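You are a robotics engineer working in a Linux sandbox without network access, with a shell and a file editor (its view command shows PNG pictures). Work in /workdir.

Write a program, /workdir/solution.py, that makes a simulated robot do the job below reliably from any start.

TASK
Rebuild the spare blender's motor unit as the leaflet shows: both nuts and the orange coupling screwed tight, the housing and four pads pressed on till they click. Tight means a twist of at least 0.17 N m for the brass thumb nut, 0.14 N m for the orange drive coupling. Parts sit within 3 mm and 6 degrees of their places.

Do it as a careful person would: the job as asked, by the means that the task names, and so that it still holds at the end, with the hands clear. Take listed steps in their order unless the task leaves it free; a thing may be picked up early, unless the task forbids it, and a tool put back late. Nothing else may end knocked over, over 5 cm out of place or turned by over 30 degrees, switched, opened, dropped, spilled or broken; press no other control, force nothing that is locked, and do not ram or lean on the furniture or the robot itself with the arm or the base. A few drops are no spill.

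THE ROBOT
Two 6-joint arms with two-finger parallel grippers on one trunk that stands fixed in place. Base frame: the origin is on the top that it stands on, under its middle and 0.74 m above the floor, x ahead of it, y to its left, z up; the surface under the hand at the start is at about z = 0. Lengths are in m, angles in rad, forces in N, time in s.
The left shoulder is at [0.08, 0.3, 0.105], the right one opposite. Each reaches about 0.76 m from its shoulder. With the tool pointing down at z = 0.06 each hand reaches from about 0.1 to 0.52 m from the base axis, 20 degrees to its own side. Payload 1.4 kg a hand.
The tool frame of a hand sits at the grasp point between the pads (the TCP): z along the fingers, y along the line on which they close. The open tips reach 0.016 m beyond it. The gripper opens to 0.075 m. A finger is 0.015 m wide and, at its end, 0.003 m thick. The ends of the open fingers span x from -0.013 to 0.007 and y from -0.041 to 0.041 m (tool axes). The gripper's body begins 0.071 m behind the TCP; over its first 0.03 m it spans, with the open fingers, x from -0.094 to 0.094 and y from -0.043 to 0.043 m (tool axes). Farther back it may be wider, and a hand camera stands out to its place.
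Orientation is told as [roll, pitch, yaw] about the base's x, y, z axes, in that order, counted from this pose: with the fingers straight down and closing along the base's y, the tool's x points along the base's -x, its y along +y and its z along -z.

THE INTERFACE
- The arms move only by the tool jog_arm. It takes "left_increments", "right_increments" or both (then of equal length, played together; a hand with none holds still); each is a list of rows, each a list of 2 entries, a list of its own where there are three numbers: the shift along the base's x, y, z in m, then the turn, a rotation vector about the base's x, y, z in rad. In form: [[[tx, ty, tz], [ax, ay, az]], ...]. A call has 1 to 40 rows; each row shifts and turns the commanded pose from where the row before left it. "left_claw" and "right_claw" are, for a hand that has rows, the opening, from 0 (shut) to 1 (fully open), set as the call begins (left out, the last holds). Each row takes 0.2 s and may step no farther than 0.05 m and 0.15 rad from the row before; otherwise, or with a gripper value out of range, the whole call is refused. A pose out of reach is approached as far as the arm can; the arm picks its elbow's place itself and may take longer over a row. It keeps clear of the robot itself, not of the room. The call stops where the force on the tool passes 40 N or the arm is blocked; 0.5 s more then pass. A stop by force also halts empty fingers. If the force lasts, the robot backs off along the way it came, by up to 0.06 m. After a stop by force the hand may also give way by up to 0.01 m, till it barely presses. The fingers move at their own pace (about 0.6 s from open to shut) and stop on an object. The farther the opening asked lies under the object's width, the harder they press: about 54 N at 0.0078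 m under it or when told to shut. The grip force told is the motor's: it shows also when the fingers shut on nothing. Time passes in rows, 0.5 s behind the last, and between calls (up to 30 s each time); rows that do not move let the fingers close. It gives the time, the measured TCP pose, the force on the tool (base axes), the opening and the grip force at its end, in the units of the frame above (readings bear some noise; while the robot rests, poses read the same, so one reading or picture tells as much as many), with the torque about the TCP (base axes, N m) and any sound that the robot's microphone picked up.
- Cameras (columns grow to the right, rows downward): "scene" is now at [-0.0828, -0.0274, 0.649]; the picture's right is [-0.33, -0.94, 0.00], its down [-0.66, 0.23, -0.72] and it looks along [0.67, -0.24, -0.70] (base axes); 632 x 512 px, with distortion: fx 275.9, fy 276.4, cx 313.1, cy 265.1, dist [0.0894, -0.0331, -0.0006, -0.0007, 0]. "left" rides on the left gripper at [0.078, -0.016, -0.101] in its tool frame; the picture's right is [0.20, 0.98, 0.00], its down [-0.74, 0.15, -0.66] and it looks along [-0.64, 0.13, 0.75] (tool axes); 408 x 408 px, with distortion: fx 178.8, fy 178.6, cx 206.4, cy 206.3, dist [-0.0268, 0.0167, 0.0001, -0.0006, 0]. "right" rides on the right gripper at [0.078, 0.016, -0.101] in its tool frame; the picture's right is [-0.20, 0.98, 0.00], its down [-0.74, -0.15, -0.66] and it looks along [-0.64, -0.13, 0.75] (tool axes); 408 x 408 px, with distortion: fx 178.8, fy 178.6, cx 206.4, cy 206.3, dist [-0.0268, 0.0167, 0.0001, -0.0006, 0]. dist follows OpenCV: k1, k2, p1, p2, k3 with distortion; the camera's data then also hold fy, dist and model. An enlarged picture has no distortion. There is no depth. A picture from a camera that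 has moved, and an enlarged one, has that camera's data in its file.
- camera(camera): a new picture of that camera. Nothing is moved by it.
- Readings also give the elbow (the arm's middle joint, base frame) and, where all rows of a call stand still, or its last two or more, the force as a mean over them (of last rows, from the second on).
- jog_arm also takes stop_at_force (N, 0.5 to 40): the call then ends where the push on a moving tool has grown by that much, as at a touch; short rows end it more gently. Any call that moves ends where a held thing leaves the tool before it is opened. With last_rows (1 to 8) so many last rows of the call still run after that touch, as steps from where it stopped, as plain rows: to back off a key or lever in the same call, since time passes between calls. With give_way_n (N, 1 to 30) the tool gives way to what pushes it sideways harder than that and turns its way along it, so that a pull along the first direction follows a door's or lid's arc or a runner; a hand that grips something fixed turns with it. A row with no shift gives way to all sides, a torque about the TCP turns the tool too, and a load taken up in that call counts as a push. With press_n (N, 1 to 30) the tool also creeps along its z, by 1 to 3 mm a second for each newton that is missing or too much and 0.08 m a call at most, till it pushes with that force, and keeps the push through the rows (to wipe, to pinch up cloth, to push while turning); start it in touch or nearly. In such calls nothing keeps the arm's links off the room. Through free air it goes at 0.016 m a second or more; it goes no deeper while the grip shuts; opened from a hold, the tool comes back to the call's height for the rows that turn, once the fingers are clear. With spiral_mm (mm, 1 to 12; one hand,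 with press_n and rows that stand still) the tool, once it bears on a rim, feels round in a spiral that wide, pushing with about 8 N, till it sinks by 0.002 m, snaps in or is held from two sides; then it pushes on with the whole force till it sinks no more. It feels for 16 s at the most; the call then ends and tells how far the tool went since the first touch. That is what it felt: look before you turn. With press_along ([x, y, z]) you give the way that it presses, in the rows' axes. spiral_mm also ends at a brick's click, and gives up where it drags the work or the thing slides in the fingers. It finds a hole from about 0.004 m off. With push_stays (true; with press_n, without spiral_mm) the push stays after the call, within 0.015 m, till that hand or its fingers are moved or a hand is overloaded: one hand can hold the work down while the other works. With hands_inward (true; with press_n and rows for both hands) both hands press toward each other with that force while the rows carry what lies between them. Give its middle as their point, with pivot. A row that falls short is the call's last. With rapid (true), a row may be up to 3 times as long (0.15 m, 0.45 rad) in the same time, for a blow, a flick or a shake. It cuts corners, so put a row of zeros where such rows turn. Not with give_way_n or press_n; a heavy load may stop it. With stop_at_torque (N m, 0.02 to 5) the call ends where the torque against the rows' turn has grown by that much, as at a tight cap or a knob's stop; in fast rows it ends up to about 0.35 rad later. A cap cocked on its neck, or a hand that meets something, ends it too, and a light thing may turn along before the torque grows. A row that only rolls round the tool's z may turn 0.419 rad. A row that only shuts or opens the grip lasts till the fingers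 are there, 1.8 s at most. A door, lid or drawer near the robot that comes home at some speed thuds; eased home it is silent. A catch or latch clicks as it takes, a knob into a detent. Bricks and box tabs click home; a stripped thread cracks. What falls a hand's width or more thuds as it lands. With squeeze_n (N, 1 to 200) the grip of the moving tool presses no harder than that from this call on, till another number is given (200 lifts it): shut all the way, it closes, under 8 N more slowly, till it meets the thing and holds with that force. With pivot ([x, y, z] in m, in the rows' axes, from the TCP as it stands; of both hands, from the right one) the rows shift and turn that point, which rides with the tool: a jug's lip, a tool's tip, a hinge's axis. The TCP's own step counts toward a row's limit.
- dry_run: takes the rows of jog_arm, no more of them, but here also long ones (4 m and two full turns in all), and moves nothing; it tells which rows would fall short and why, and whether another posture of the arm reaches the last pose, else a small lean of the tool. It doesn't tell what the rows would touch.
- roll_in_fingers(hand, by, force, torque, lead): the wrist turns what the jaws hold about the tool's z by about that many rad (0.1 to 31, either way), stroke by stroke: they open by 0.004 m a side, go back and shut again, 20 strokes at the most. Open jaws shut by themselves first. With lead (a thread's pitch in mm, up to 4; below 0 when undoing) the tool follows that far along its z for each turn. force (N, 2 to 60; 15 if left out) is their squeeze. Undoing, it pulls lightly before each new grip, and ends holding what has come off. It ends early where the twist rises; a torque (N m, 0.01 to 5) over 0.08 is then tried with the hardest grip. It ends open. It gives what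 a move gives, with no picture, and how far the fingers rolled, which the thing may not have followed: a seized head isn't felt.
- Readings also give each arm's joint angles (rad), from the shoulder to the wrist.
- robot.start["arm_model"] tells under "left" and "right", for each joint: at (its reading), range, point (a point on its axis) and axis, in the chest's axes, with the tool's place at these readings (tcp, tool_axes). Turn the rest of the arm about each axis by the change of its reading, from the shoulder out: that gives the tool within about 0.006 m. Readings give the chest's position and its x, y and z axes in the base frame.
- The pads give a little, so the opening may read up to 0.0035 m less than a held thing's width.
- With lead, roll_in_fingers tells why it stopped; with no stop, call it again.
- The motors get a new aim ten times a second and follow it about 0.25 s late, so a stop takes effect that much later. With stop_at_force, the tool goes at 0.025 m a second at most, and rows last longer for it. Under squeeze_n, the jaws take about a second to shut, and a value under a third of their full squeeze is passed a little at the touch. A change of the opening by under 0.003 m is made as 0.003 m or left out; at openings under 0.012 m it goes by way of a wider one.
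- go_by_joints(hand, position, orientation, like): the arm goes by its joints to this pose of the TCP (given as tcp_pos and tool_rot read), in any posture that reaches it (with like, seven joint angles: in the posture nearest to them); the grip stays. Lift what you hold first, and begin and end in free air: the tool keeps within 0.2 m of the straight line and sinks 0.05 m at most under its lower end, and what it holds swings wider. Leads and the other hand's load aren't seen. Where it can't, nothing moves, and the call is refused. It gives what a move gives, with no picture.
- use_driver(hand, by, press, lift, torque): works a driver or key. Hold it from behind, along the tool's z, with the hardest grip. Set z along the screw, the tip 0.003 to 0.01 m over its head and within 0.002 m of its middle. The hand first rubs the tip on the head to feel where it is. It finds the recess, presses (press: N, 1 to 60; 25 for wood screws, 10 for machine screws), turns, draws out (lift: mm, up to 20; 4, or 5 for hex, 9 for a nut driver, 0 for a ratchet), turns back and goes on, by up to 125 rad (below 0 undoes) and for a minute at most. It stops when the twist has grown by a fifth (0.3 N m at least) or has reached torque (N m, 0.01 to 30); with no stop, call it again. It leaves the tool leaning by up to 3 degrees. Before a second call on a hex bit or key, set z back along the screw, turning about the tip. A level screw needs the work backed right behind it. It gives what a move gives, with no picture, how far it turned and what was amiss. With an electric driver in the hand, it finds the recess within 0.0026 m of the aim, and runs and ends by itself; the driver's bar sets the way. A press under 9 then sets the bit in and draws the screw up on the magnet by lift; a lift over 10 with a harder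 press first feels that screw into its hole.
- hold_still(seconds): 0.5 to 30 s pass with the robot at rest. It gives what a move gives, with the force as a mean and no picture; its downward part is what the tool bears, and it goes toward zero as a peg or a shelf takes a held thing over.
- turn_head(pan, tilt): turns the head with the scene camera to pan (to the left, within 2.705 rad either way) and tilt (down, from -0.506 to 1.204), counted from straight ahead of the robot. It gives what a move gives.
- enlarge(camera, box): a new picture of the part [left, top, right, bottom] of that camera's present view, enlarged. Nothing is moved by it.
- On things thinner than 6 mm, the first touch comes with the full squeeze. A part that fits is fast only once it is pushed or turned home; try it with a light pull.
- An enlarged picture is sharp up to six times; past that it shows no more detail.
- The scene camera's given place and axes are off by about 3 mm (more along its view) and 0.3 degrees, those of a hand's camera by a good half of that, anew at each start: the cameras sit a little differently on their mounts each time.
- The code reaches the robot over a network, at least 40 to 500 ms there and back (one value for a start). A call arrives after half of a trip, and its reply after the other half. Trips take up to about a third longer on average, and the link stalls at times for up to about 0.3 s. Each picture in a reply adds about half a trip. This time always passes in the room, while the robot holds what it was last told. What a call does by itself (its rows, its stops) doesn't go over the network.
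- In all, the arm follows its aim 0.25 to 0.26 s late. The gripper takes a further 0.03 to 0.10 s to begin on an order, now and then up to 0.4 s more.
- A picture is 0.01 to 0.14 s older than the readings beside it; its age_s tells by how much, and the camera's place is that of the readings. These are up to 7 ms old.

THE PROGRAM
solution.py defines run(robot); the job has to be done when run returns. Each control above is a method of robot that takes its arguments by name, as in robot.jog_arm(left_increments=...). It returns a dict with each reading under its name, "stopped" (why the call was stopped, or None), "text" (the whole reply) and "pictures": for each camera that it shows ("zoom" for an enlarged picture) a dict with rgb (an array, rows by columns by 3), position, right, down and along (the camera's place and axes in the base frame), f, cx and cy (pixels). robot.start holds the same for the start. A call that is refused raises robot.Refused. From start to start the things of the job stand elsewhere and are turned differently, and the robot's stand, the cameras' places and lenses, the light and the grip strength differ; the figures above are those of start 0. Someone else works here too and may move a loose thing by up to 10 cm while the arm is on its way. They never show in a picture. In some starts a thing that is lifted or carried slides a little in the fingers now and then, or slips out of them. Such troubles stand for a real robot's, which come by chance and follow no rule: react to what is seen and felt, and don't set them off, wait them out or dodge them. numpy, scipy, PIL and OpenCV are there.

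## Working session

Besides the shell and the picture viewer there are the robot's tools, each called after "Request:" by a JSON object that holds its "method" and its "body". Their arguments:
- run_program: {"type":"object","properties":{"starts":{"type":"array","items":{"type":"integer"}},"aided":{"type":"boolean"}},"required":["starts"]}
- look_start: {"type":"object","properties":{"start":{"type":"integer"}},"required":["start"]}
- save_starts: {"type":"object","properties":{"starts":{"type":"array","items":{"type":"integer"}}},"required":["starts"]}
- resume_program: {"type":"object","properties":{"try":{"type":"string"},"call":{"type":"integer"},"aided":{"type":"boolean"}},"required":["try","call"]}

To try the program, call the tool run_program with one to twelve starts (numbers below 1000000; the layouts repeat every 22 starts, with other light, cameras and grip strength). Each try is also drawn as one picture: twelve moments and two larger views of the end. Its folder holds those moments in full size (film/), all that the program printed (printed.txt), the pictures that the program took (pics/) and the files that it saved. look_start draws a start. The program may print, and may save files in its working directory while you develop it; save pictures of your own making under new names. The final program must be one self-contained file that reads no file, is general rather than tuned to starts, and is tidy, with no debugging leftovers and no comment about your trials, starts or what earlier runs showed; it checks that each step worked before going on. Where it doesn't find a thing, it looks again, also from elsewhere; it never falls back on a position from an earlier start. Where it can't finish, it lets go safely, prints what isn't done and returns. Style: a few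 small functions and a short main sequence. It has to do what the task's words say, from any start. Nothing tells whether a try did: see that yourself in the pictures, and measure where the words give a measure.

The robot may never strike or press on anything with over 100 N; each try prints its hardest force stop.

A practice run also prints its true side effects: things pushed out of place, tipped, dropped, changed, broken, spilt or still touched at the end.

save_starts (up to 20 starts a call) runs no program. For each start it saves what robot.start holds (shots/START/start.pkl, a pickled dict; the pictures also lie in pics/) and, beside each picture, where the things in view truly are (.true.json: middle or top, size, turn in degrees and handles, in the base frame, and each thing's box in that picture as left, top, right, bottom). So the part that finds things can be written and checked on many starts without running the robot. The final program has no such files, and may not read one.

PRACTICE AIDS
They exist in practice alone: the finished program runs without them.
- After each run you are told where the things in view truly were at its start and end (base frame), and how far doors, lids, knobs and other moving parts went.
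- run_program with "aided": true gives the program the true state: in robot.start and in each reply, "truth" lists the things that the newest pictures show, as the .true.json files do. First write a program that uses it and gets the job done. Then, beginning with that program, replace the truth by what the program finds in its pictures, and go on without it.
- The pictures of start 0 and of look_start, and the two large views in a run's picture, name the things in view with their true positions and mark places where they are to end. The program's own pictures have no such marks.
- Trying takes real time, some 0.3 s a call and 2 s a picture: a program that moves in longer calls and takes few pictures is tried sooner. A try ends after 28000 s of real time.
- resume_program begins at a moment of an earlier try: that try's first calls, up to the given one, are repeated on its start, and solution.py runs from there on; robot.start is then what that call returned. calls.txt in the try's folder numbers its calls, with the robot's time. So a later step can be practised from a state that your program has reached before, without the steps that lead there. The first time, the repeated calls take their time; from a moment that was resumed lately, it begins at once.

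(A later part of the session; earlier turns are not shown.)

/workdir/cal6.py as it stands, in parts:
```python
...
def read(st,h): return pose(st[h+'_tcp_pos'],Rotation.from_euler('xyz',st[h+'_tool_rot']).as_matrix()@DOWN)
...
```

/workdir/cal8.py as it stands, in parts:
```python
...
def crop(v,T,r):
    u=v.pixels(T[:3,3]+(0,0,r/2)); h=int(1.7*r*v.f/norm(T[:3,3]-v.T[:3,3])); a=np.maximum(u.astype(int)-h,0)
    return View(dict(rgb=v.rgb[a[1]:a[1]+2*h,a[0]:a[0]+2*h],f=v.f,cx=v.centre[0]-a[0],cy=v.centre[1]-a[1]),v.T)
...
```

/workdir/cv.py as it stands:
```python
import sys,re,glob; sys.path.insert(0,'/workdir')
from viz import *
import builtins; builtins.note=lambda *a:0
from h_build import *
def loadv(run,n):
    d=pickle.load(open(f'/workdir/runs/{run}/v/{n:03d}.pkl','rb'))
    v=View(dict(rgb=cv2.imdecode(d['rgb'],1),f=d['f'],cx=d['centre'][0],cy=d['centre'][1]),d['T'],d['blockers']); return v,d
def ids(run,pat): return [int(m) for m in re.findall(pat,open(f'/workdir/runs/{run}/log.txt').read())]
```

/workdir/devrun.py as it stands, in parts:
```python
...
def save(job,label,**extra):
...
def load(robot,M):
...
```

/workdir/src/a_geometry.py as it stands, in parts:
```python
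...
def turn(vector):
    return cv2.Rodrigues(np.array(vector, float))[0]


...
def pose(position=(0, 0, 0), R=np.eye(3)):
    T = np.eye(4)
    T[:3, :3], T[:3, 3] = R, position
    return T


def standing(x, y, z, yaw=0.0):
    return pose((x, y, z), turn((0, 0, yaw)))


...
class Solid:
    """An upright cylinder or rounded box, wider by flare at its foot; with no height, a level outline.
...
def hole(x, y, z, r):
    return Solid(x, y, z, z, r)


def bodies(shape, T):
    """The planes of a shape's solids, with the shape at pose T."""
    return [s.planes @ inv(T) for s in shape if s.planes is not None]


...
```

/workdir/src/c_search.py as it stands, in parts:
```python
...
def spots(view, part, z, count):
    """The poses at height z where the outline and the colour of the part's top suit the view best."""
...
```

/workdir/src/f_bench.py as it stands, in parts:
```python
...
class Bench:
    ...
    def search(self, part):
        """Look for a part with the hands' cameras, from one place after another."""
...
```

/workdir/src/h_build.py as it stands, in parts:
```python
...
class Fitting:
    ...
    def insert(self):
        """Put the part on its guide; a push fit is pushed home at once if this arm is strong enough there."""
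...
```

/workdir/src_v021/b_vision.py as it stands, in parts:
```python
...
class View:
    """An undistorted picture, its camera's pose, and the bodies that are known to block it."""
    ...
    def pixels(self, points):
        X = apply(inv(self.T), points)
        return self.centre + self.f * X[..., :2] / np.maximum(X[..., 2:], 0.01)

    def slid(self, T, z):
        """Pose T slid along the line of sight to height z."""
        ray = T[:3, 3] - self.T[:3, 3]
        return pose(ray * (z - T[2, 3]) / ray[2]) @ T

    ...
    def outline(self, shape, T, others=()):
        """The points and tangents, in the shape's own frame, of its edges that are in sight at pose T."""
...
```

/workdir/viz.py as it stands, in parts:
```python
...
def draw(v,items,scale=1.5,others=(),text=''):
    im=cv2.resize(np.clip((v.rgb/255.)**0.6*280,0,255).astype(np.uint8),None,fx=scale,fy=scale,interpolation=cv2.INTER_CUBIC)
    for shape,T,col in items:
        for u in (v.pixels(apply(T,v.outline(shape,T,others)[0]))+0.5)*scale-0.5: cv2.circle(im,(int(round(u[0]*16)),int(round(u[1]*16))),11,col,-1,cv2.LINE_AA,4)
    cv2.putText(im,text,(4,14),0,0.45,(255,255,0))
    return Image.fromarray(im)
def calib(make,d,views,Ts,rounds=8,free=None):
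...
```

View /tmp/a.png

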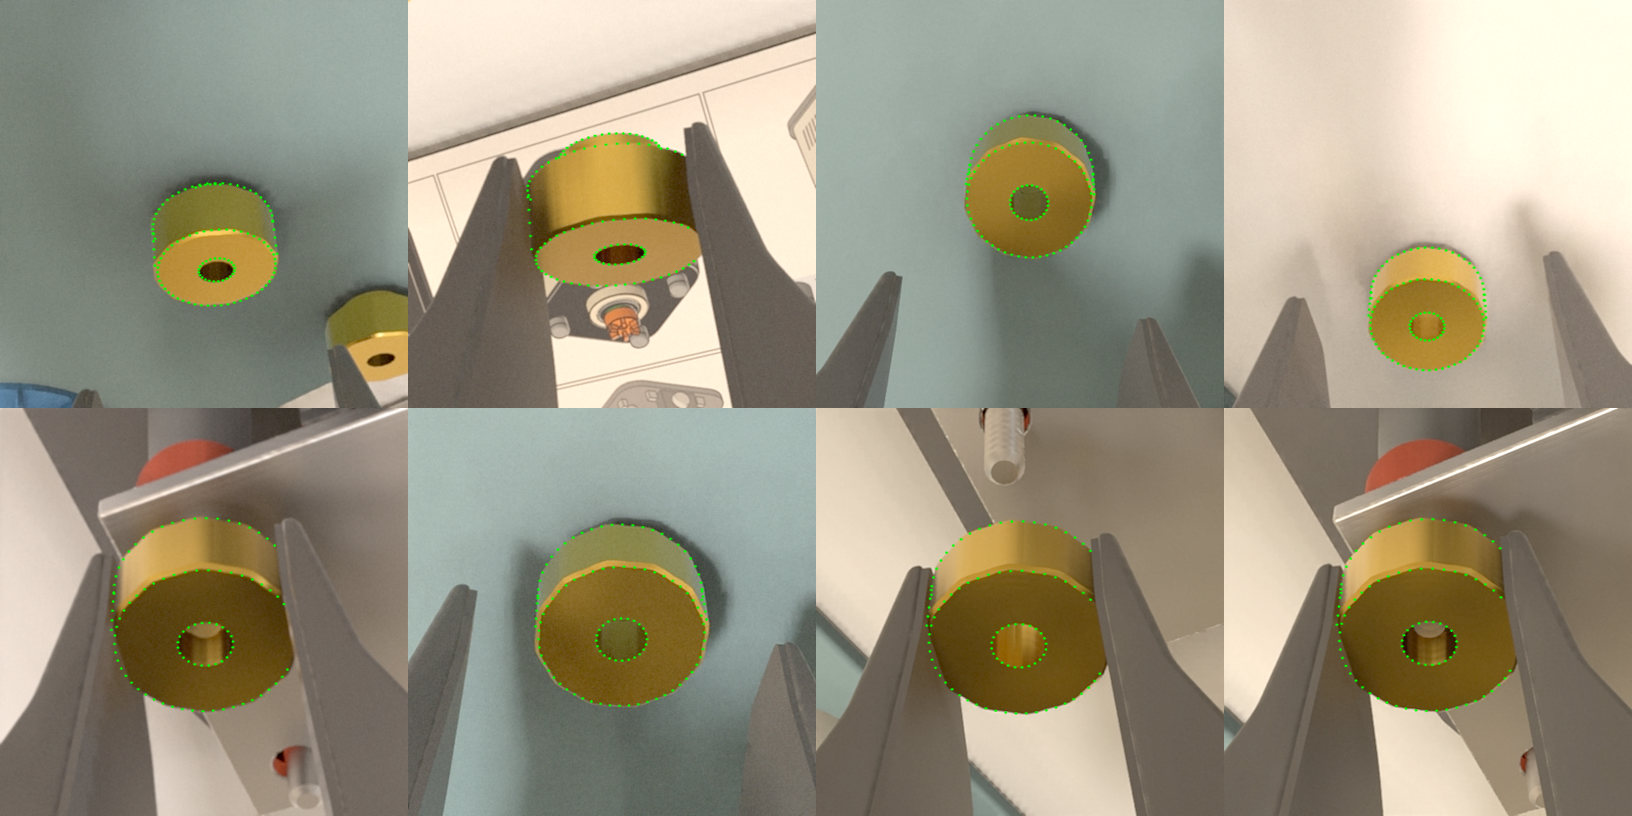

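```bash
cd /workdir && export OMP_NUM_THREADS=1 OPENBLAS_NUM_THREADS=1; cat > bias.py <<'EOF'
import sys; sys.path.insert(0,'/workdir')
from cv import *
import os
def cases(part,runs,zmax):
    out=[]
    for d in [d for r in runs for d in sorted(glob.glob(f'/workdir/runs/{r}_*'))]:
        L=open(d+'/log.txt').read().split('\n'); run=os.path.basename(d); prev=None
        for i,l in enumerate(L):
            if m:=re.search(rf'SEEN {part} \[([^]]*)\]',l):
                miss=np.array(m[1].split(),float); ns=[int(x) for x in re.findall(rf'held #(\d+) {part}','\n'.join(L[:i]))][-2:]
                if miss[2]<zmax and norm(miss[:2])<3.5:
                    v,k=loadv(run,ns[1]); fwd=v.T[:3,2]*(1,1,0); 
                    out.append((v,k,miss,loadv(run,ns[0])))
    return out
def evaluate(C,shape,label,doubt=(0.002,0.002,0.03,0.03)):
    R=[]
    for v,k,miss,(v0,k0) in C:
        r=[]
        for vv,T in ((v,k['fit']),(v0,v0.T@inv(v.T)@k['fit'])):
            T0=T
            for _ in range(3): T,s=fit(vv,shape,T,doubt,0.002)
            d=vv.T[:3,2]*(1,1,0); Rz=turn((0,0,-np.arctan2(d[1],d[0])))
            r+=[*(miss+Rz@(T[:3,3]-T0[:3,3])*1000),s*10,np.arccos(T[2,2])*100]
        R.append(r)
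    R=np.array(R); print(label,len(R),'on pin',R.mean(0)[:5],'sd',R.std(0)[:3],' hover',R.mean(0)[5:],'sd',R.std(0)[5:8]); return R
EOF
cat > /tmp/t.py <<'EOF'
import sys; sys.path.insert(0,'/workdir')
from bias import *
C=cases('nut',['022'],8)
evaluate(C,NUT.shape,'old')
for k in (0.98,1.0,1.02):
    evaluate(C,[Solid(0,0,13.4,14,10.65*k,shows='t'),Solid(0,0,14-9.8*k,13.4,11.1*k,shows='bs'),hole(0,0,14,3.25*k),Solid(0,0,14-13.6*k,4,6.87*k,shows='b')],'nut %g'%k)
C=cases('mount',['022'],3)[::2]
evaluate(C,MOUNT.shape,'old')
vs,Ts=zip(*[(c[3][0],c[3][1]['fit']) for c in C]); Ts=list(Ts)
def mk(h,r,rt,bore,z0): return [Solid(0,0,h-0.6,h,rt,shows='t'),Solid(0,0,z0,h-0.6,r,shows='bs'),hole(0,0,h,bore)]
d,Ts=calib(mk,dict(h=10,r=9,rt=8.7,bore=3.5,z0=0),vs,Ts,free=['rt','bore','z0'])
evaluate(C,mk(**d),'new')
ims=[draw(vs[i],[(mk(**d),Ts[i],(0,255,0))],1) for i in (0,3,6,9)]
W=Image.new('RGB',(408*4,408))
for i,im in enumerate(ims): W.paste(im,(408*(i%4),408*(i//4)))
W.save('/tmp/a.png')
C=cases('pad',['022'],3.5)
evaluate(C,PAD.shape,'pad')
EOF
python /tmp/t.py
```

```text
old 17 on pin [ 1.7  -0.37  5.99  6.76  1.01] sd [0.34 0.12 0.38]  hover [ 1.74 -0.3   5.89  6.69  0.84] sd [0.38 0.11 0.7 ]
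nut 0.98 17 on pin [-3.81 -0.36 12.09  7.57  1.02] sd [0.75 0.15 0.64]  hover [-3.73 -0.29 12.16  7.75  1.11] sd [0.72 0.16 0.72]
nut 1 17 on pin [-2.41 -0.33 10.44  7.86  0.87] sd [0.59 0.14 0.46]  hover [-2.19 -0.27 10.33  7.84  1.07] sd [0.61 0.15 0.62]
nut 1.02 17 on pin [-0.78 -0.34  8.58  8.08  0.87] sd [0.47 0.13 0.35]  hover [-0.59 -0.28  8.46  7.98  0.95] sd [0.49 0.14 0.56]
old 18 on pin [ 0.48 -0.2   0.01  6.67  2.86] sd [0.38 0.35 0.76]  hover [ 1.21 -0.09 -0.68  5.22  2.36] sd [0.76 0.45 0.98]
rt=8.10(0.03) bore=3.34(0.01) z0=-0.84(0.05) [0.72, 0.81, 0.72, 0.8, 0.85, 0.81, 0.76, 0.8, 0.83, 0.85, 0.61, 0.78, 0.95, 0.81, 0.85, 0.82, 0.79, 0.57]
new 18 on pin [ 0.84 -0.24  0.83  5.57  9.17] sd [1.65 0.37 1.49]  hover [ 2.8   0.13 -0.9   7.72  9.86] sd [1.98 0.39 1.69]
pad 27 on pin [-0.03  0.32  2.35  7.61  3.67] sd [0.57 0.59 0.75]  hover [0.16 0.66 2.01 5.32 2.6 ] sd [0.77 0.74 1.  ]
```

View /tmp/a.png

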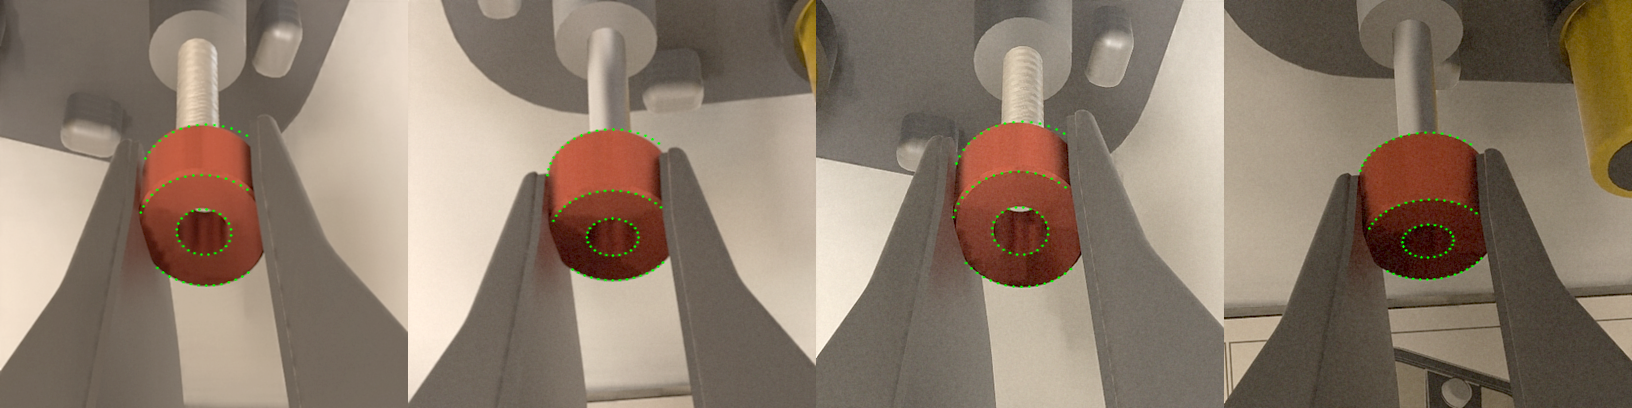

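```bash
cd /workdir && export OMP_NUM_THREADS=1 OPENBLAS_NUM_THREADS=1; cat > /tmp/t.py <<'EOF'
import sys; sys.path.insert(0,'/workdir')
from bias import *
ims=[]
for part,G,starts in (('nut',CHASSIS,(4,9,14,17)),('mount',CHASSIS,(4,17)),('pad',HOUSING,(10,16))):
    for s in starts:
        run=f'022_start{s}'; ns=ids(run,rf'held #(\d+) {part}')
        for n in (ns[:2] if part!='pad' else ns[3:5] if s==10 else ns[6:8]):
            if part=='nut' and n==ns[0]: continue
            v,k=loadv(run,n); vl,kl=loadv(run,n-1); T=v.T@inv(vl.T)@kl['fit']
            ims.append(draw(v,[(G.shape,T,(0,255,0))],1,bodies(globals()[part.upper()].shape,k['fit']),f'{s} {n}'))
W=Image.new('RGB',(408*4,408*3))
for i,im in enumerate(ims): W.paste(im,(408*(i%4),408*(i//4)))
W.save('/tmp/a.png')
EOF
python /tmp/t.py
```

```text
(no output)
```

View /tmp/a.png

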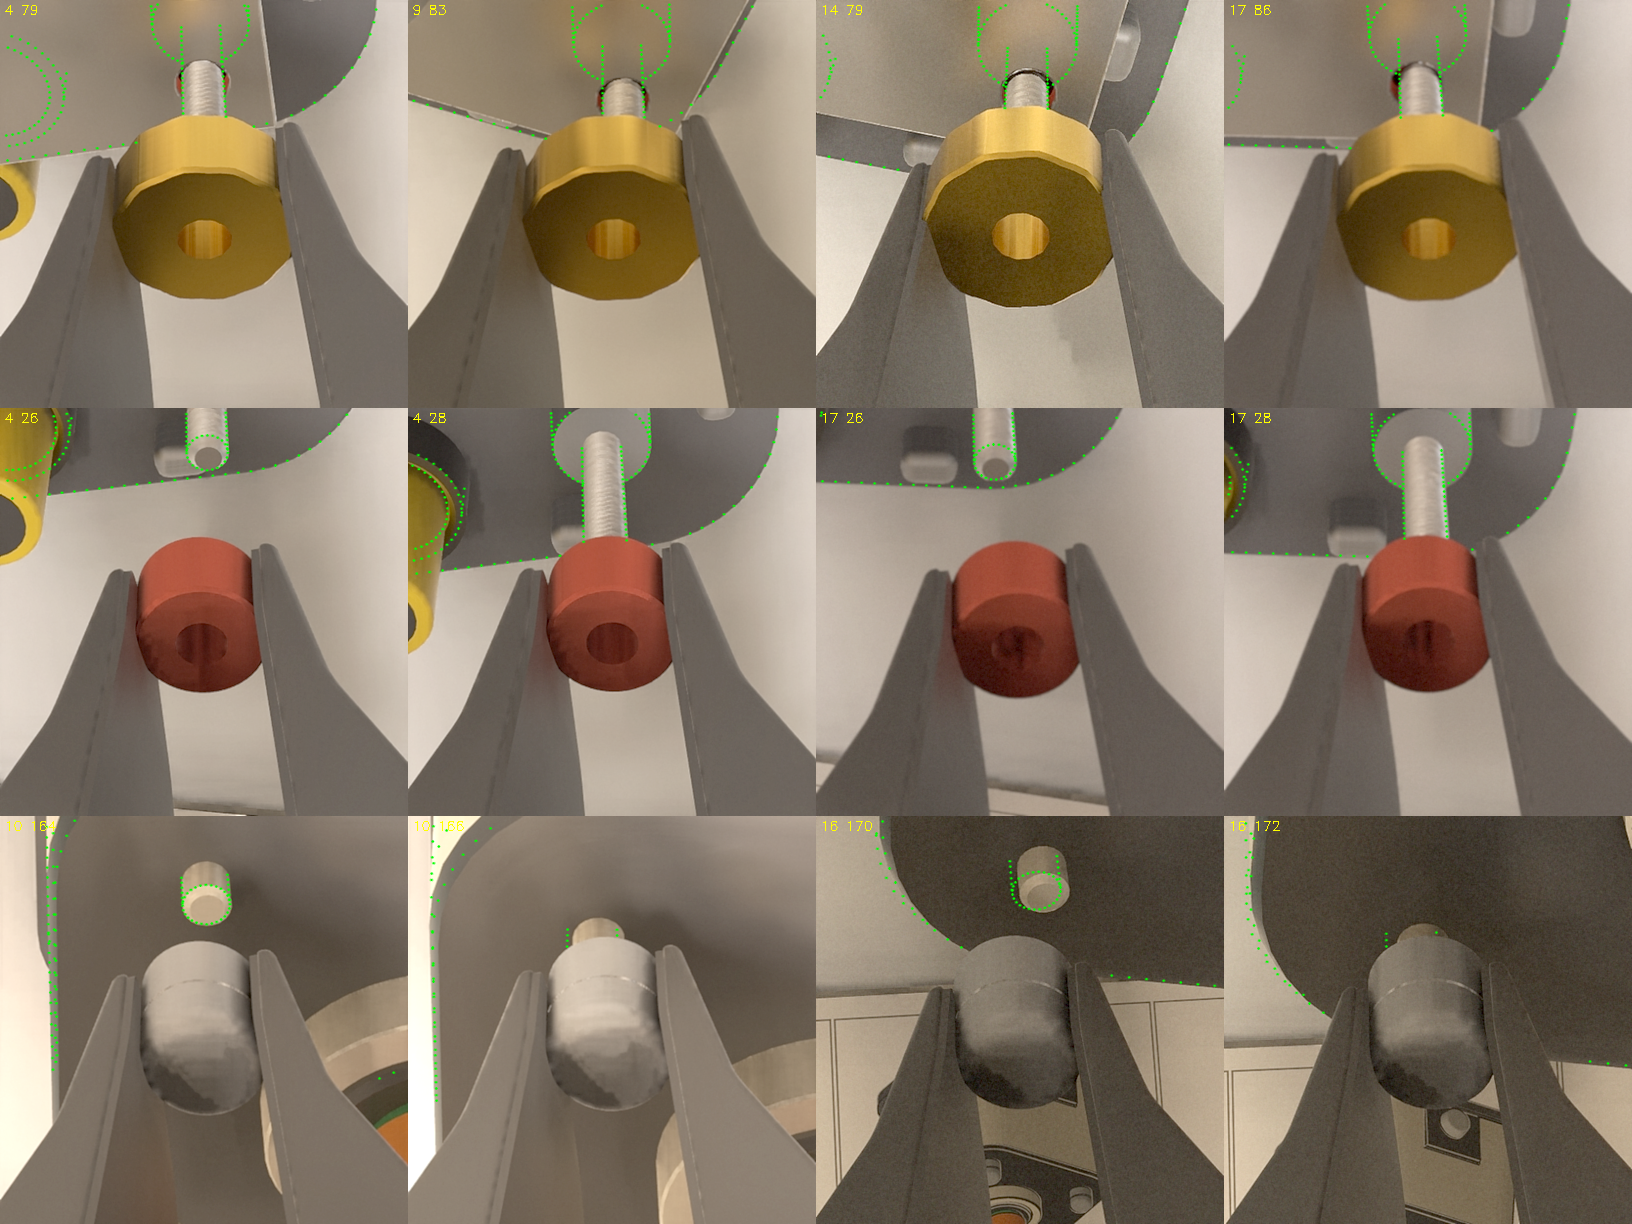

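```bash
cd /workdir && export OMP_NUM_THREADS=1 OPENBLAS_NUM_THREADS=1; cat > /tmp/t.py <<'EOF'
import sys,copy; sys.path.insert(0,'/workdir')
from bias import *
def fat(C,g):
    out=[]
    for v,k,miss,(v0,k0) in C:
        a,b=copy.copy(v),copy.copy(v0)
        for w in (a,b): w.blockers=[p-(0,0,0,g) for p in w.blockers]
        out.append((a,k,miss,(b,k0)))
    return out
for part,zm in ((MOUNT,3),(PAD,3.5)):
    C=cases(part.name,['022'],zm)
    for g in (0,0.002,0.0035):
        for tilt in (0.03,0.01):
            evaluate(fat(C,g),part.shape,f'{part.name} {g} {tilt}',(0.002,0.002,tilt,0.03))
# peg
PEG=[Solid(0,0,0,6.7,3.5,shows='bs'),hole(0,0,7.7,2.5)]
vs,Ts,O=[],[],[]
for s in (4,9,10,12,14,16,17):
    run=f'022_start{s}'
    for n in ids(run,r'held #(\d+) pad'):
        v,k=loadv(run,n); vl,kl=loadv(run,n-1); H=v.T@inv(vl.T)@kl['fit']
        T=min((H@pose((x*MM,y*MM,0.1038)) for x,y in PEGS),key=lambda T:norm(gap(T,k['fit'])[:2]))
        h=gap(T,k['fit'])[2]
        if h>0.009:
            v.blockers+=[p-(0,0,0,0.0005) for p in bodies(PAD.shape,k['fit'])]
            T2,sc=fit(v,PEG,T,(0.002,0.0003,0.002,0.002),0.002)
            d=v.T[:3,2]; O.append([s,n,h*1000,*turn((0,0,-np.arctan2(d[1],d[0])))@gap(T,T2)[:3]*1000,sc,len(v.outline(PEG,T2)[0])]); vs.append(v); Ts.append(T2)
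O=np.array(O); hi=O[:,2]>0.018e3
print(O[hi,3:].mean(0),O[hi,3:].std(0)); print(O[~hi,3:].mean(0),O[~hi,3:].std(0))
def mk(h,r,top,rt): return [Solid(0,0,0,h,r,shows='bs'),hole(0,0,top,rt)]
I=np.where(hi)[0][::2]
d,T3=calib(mk,dict(h=6.7,r=3.5,top=7.7,rt=2.5),[vs[i] for i in I],[Ts[i] for i in I],free=['r','top','rt'])
ims=[draw(vs[i],[(PEG,Ts[i],(0,255,0))],2).crop((250,0,550,300)) for i in range(0,len(vs),5)][:12]
W=Image.new('RGB',(1800,600))
for i,im in enumerate(ims): W.paste(im,(300*(i%6),300*(i//6)))
W.save('/tmp/a.png')
EOF
python /tmp/t.py
```

```text
mount 0 0.03 36 on pin [ 0.26 -0.19  0.11  6.86  2.46] sd [0.69 0.32 0.73]  hover [ 0.8  -0.2  -0.42  5.18  2.5 ] sd [0.93 0.45 1.05]
mount 0 0.01 36 on pin [ 0.44 -0.21 -0.05  6.62  1.8 ] sd [0.89 0.33 0.95]  hover [ 0.83 -0.24 -0.49  5.08  1.88] sd [1.04 0.43 1.25]
mount 0.002 0.03 36 on pin [ 0.16 -0.23  0.11  6.73  2.3 ] sd [1.03 0.35 1.01]  hover [ 0.38 -0.14 -0.07  6.05  2.43] sd [0.8  0.37 0.9 ]
mount 0.002 0.01 36 on pin [ 0.16 -0.21  0.16  6.41  1.63] sd [1.08 0.34 1.09]  hover [ 0.34 -0.17 -0.05  5.87  1.88] sd [0.97 0.41 0.98]
mount 0.0035 0.03 36 on pin [ 0.74 -0.26 -0.55  7.12  2.87] sd [1.07 0.36 1.17]  hover [-0.04 -0.07  0.23  7.01  2.16] sd [0.93 0.4  0.91]
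mount 0.0035 0.01 36 on pin [ 0.32 -0.16  0.02  6.73  1.68] sd [1.15 0.39 1.15]  hover [ 0.01 -0.05  0.17  6.85  1.9 ] sd [0.96 0.41 0.96]
pad 0 0.03 27 on pin [-0.03  0.32  2.35  7.61  3.67] sd [0.57 0.59 0.75]  hover [0.16 0.66 2.01 5.32 2.6 ] sd [0.77 0.74 1.  ]
pad 0 0.01 27 on pin [-0.07  0.35  2.37  7.58  3.26] sd [0.56 0.58 0.75]  hover [0.42 0.52 1.85 5.06 2.55] sd [0.84 0.68 1.23]
pad 0.002 0.03 27 on pin [-0.17  0.33  2.52  8.15  3.72] sd [0.6  0.59 0.84]  hover [0.17 0.49 2.13 6.52 2.68] sd [0.68 0.68 0.93]
pad 0.002 0.01 27 on pin [-0.15  0.35  2.46  8.11  3.27] sd [0.57 0.59 0.84]  hover [0.16 0.49 2.14 6.41 2.59] sd [0.57 0.68 0.84]
pad 0.0035 0.03 27 on pin [-0.18  0.34  2.52  8.2   3.59] sd [0.67 0.59 0.91]  hover [0.11 0.43 2.18 6.97 2.64] sd [0.65 0.67 0.94]
pad 0.0035 0.01 27 on pin [-0.13  0.35  2.44  8.05  3.22] sd [0.61 0.6  0.83]  hover [0.03 0.43 2.27 6.97 2.62] sd [0.63 0.68 0.9 ]
[ 1.28  0.35  0.03  0.49 44.24] [0.21 0.32 0.01 0.06 4.42]
[ 1.46  0.77  0.4   0.45 11.51] [0.86 0.75 0.58 0.46 3.06]
r=3.60(0.03) top=7.33(0.07) rt=2.60(0.02) [0.78, 0.86, 0.85, 0.83, 0.77, 0.87, 0.83, 0.89, 0.84, 0.85, 0.78, 0.85, 0.93, 0.85, 0.89]
```

View /tmp/a.png

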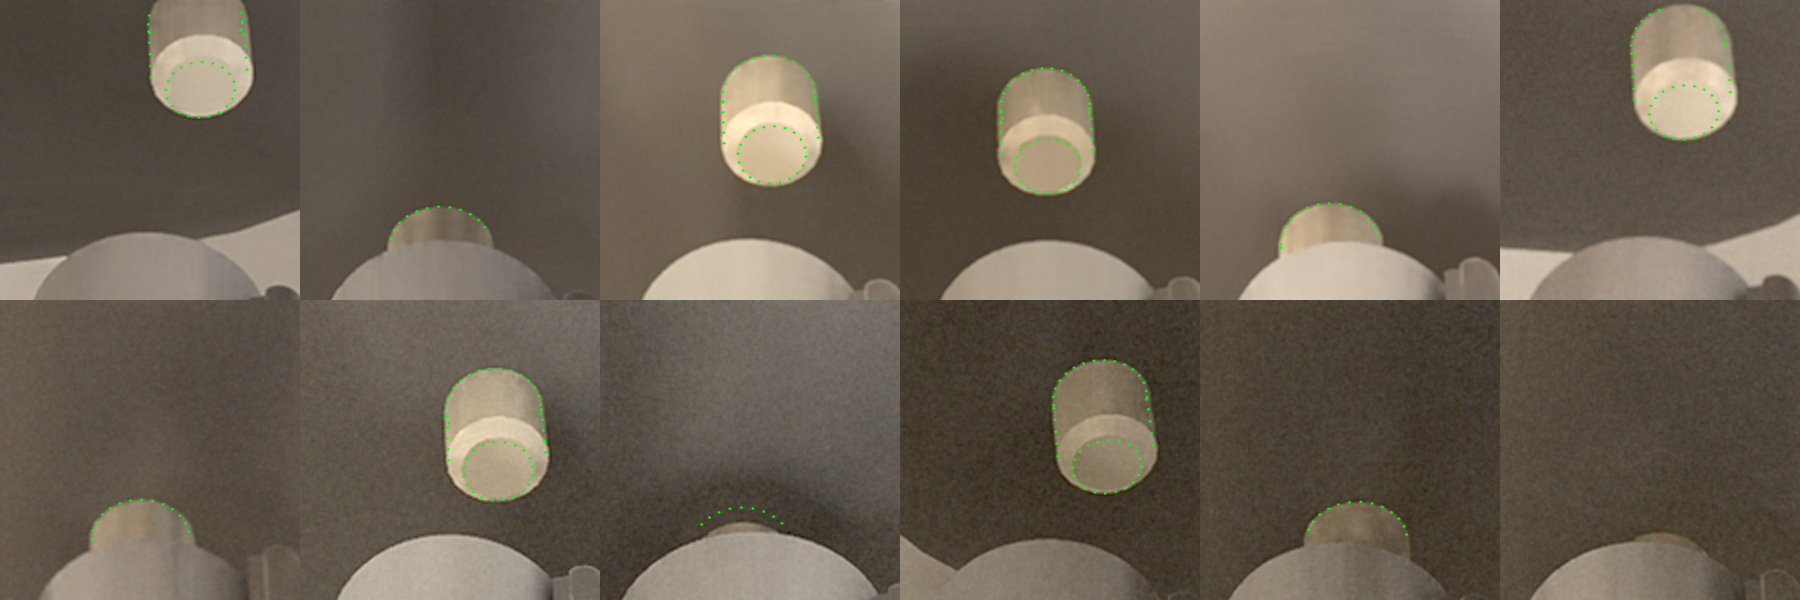

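```bash
cd /workdir && export OMP_NUM_THREADS=1 OPENBLAS_NUM_THREADS=1; cat > /tmp/t.py <<'EOF'
import sys; sys.path.insert(0,'/workdir')
from cv import *
def lv(f):
    d=pickle.load(open(f,'rb')); return View(dict(rgb=cv2.imdecode(d['rgb'],1),f=d['f'],cx=d['centre'][0],cy=d['centre'][1]),d['T'])
ims=[]
for s in (15,4,8,9,10,12,13,14,16,17):
    f=sorted(glob.glob(f'/workdir/runs/022_start{s}/survey_*.pkl'),key=lambda f:int(f.split('_')[-1][:-4]))[0]; v=lv(f)
    T,pr=next(spots(v,CHASSIS,MAT,1)); T=v.slid(T,0)
    F=[fit(v,CHASSIS.shape,T@standing(0,0,0,y),(0.01,0.001,0.002,0.05),0.004) for y in np.arange(4)*np.pi/2]
    G=[fit(v,CHASSIS.shape,f[0],(0.01,0.01,0.01,0.05),0.002) for f in F]
    print(s,np.array([f[1] for f in F]),np.array([f[1] for f in G]))
    if s in(15,4):
        T=max(F,key=lambda f:f[1])[0]; u=(v.pixels(T[:3,3]+(0,0,0.03))*2).astype(int)
        ims.append(draw(v,[(CHASSIS.shape,T,(0,255,0))],2).crop((u[0]-380,u[1]-330,u[0]+380,u[1]+330)))
W=Image.new('RGB',(1520,660))
for i,im in enumerate(ims): W.paste(im,(760*i,0))
W.save('/tmp/a.png')
EOF
python /tmp/t.py; grep -h " plan \| relay " runs/022_*/log.txt | awk '$2=="plan"{a[$3]=a[$3]" "sprintf("%.2f",$5)} END{for(k in a) print k,a[k]}' | cut -c1-260
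```

```text
15 [0.3  0.35 0.29 0.43] [0.3  0.72 0.3  0.83]
4 [0.2  0.65 0.22 0.73] [0.23 0.67 0.28 0.75]
8 [0.15 0.7  0.16 0.79] [0.23 0.69 0.18 0.78]
9 [0.24 0.66 0.25 0.75] [0.29 0.66 0.27 0.75]
10 [0.68 0.23 0.75 0.23] [0.66 0.26 0.74 0.26]
12 [0.76 0.23 0.67 0.23] [0.76 0.28 0.68 0.28]
13 [0.23 0.68 0.24 0.77] [0.23 0.68 0.24 0.77]
14 [0.65 0.22 0.73 0.23] [0.65 0.24 0.72 0.25]
16 [0.17 0.66 0.23 0.73] [0.25 0.69 0.27 0.76]
17 [0.24 0.67 0.27 0.75] [0.28 0.67 0.28 0.77]
switch  0.56 0.48 0.47 0.58 0.49 0.54 0.65 0.47 0.54
fan  5.28 1.07 5.29 0.33 0.33 5.32 5.26 1.21 5.26 5.30 0.44 0.43 1.25
pad  0.59 0.41 0.46 0.41 0.53 0.41 0.52 0.41 0.64 0.41 0.47 0.40 0.70 0.41 0.52 0.52 0.50 0.54 0.42 0.53 0.44 0.51 0.45 0.51 0.41 0.64 0.41 0.52 0.43
washer  0.65 0.64 0.61 0.64 0.65 0.63 0.64
nut  1.06 1.25 0.92 0.92 1.01 1.10 1.14 1.07 1.39 1.06 0.80 1.13 1.02 1.16 1.01 1.40 1.12 1.11 1.08 1.21
capacitor  0.54 0.43 0.50 0.53 0.52 0.55 0.59 0.51 0.54
motor  0.66 0.66 0.61 0.67 0.64 0.69 0.57 0.73 0.61 0.64
ring  0.51 0.54 0.48 0.60 0.58 0.59 0.56
coupling  0.45 0.45 0.44 0.47 0.46 0.44 0.43
mount  0.17 0.22 0.42 0.62 0.16 0.11 0.30 0.50 0.20 0.20 0.40 0.61 0.14 0.20 0.40 0.60 0.20 0.20 0.40 0.60 0.21 0.20 0.40 0.61 0.21 0.21 0.41 0.61 0.20 0.21 0.41 0.61 0.20 0.20 0.40 0.60
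housing  0.62 0.60 0.81 0.70 0.72 0.60 0.74 0.66 0.60 0.76 0.76 0.75 0.71
```

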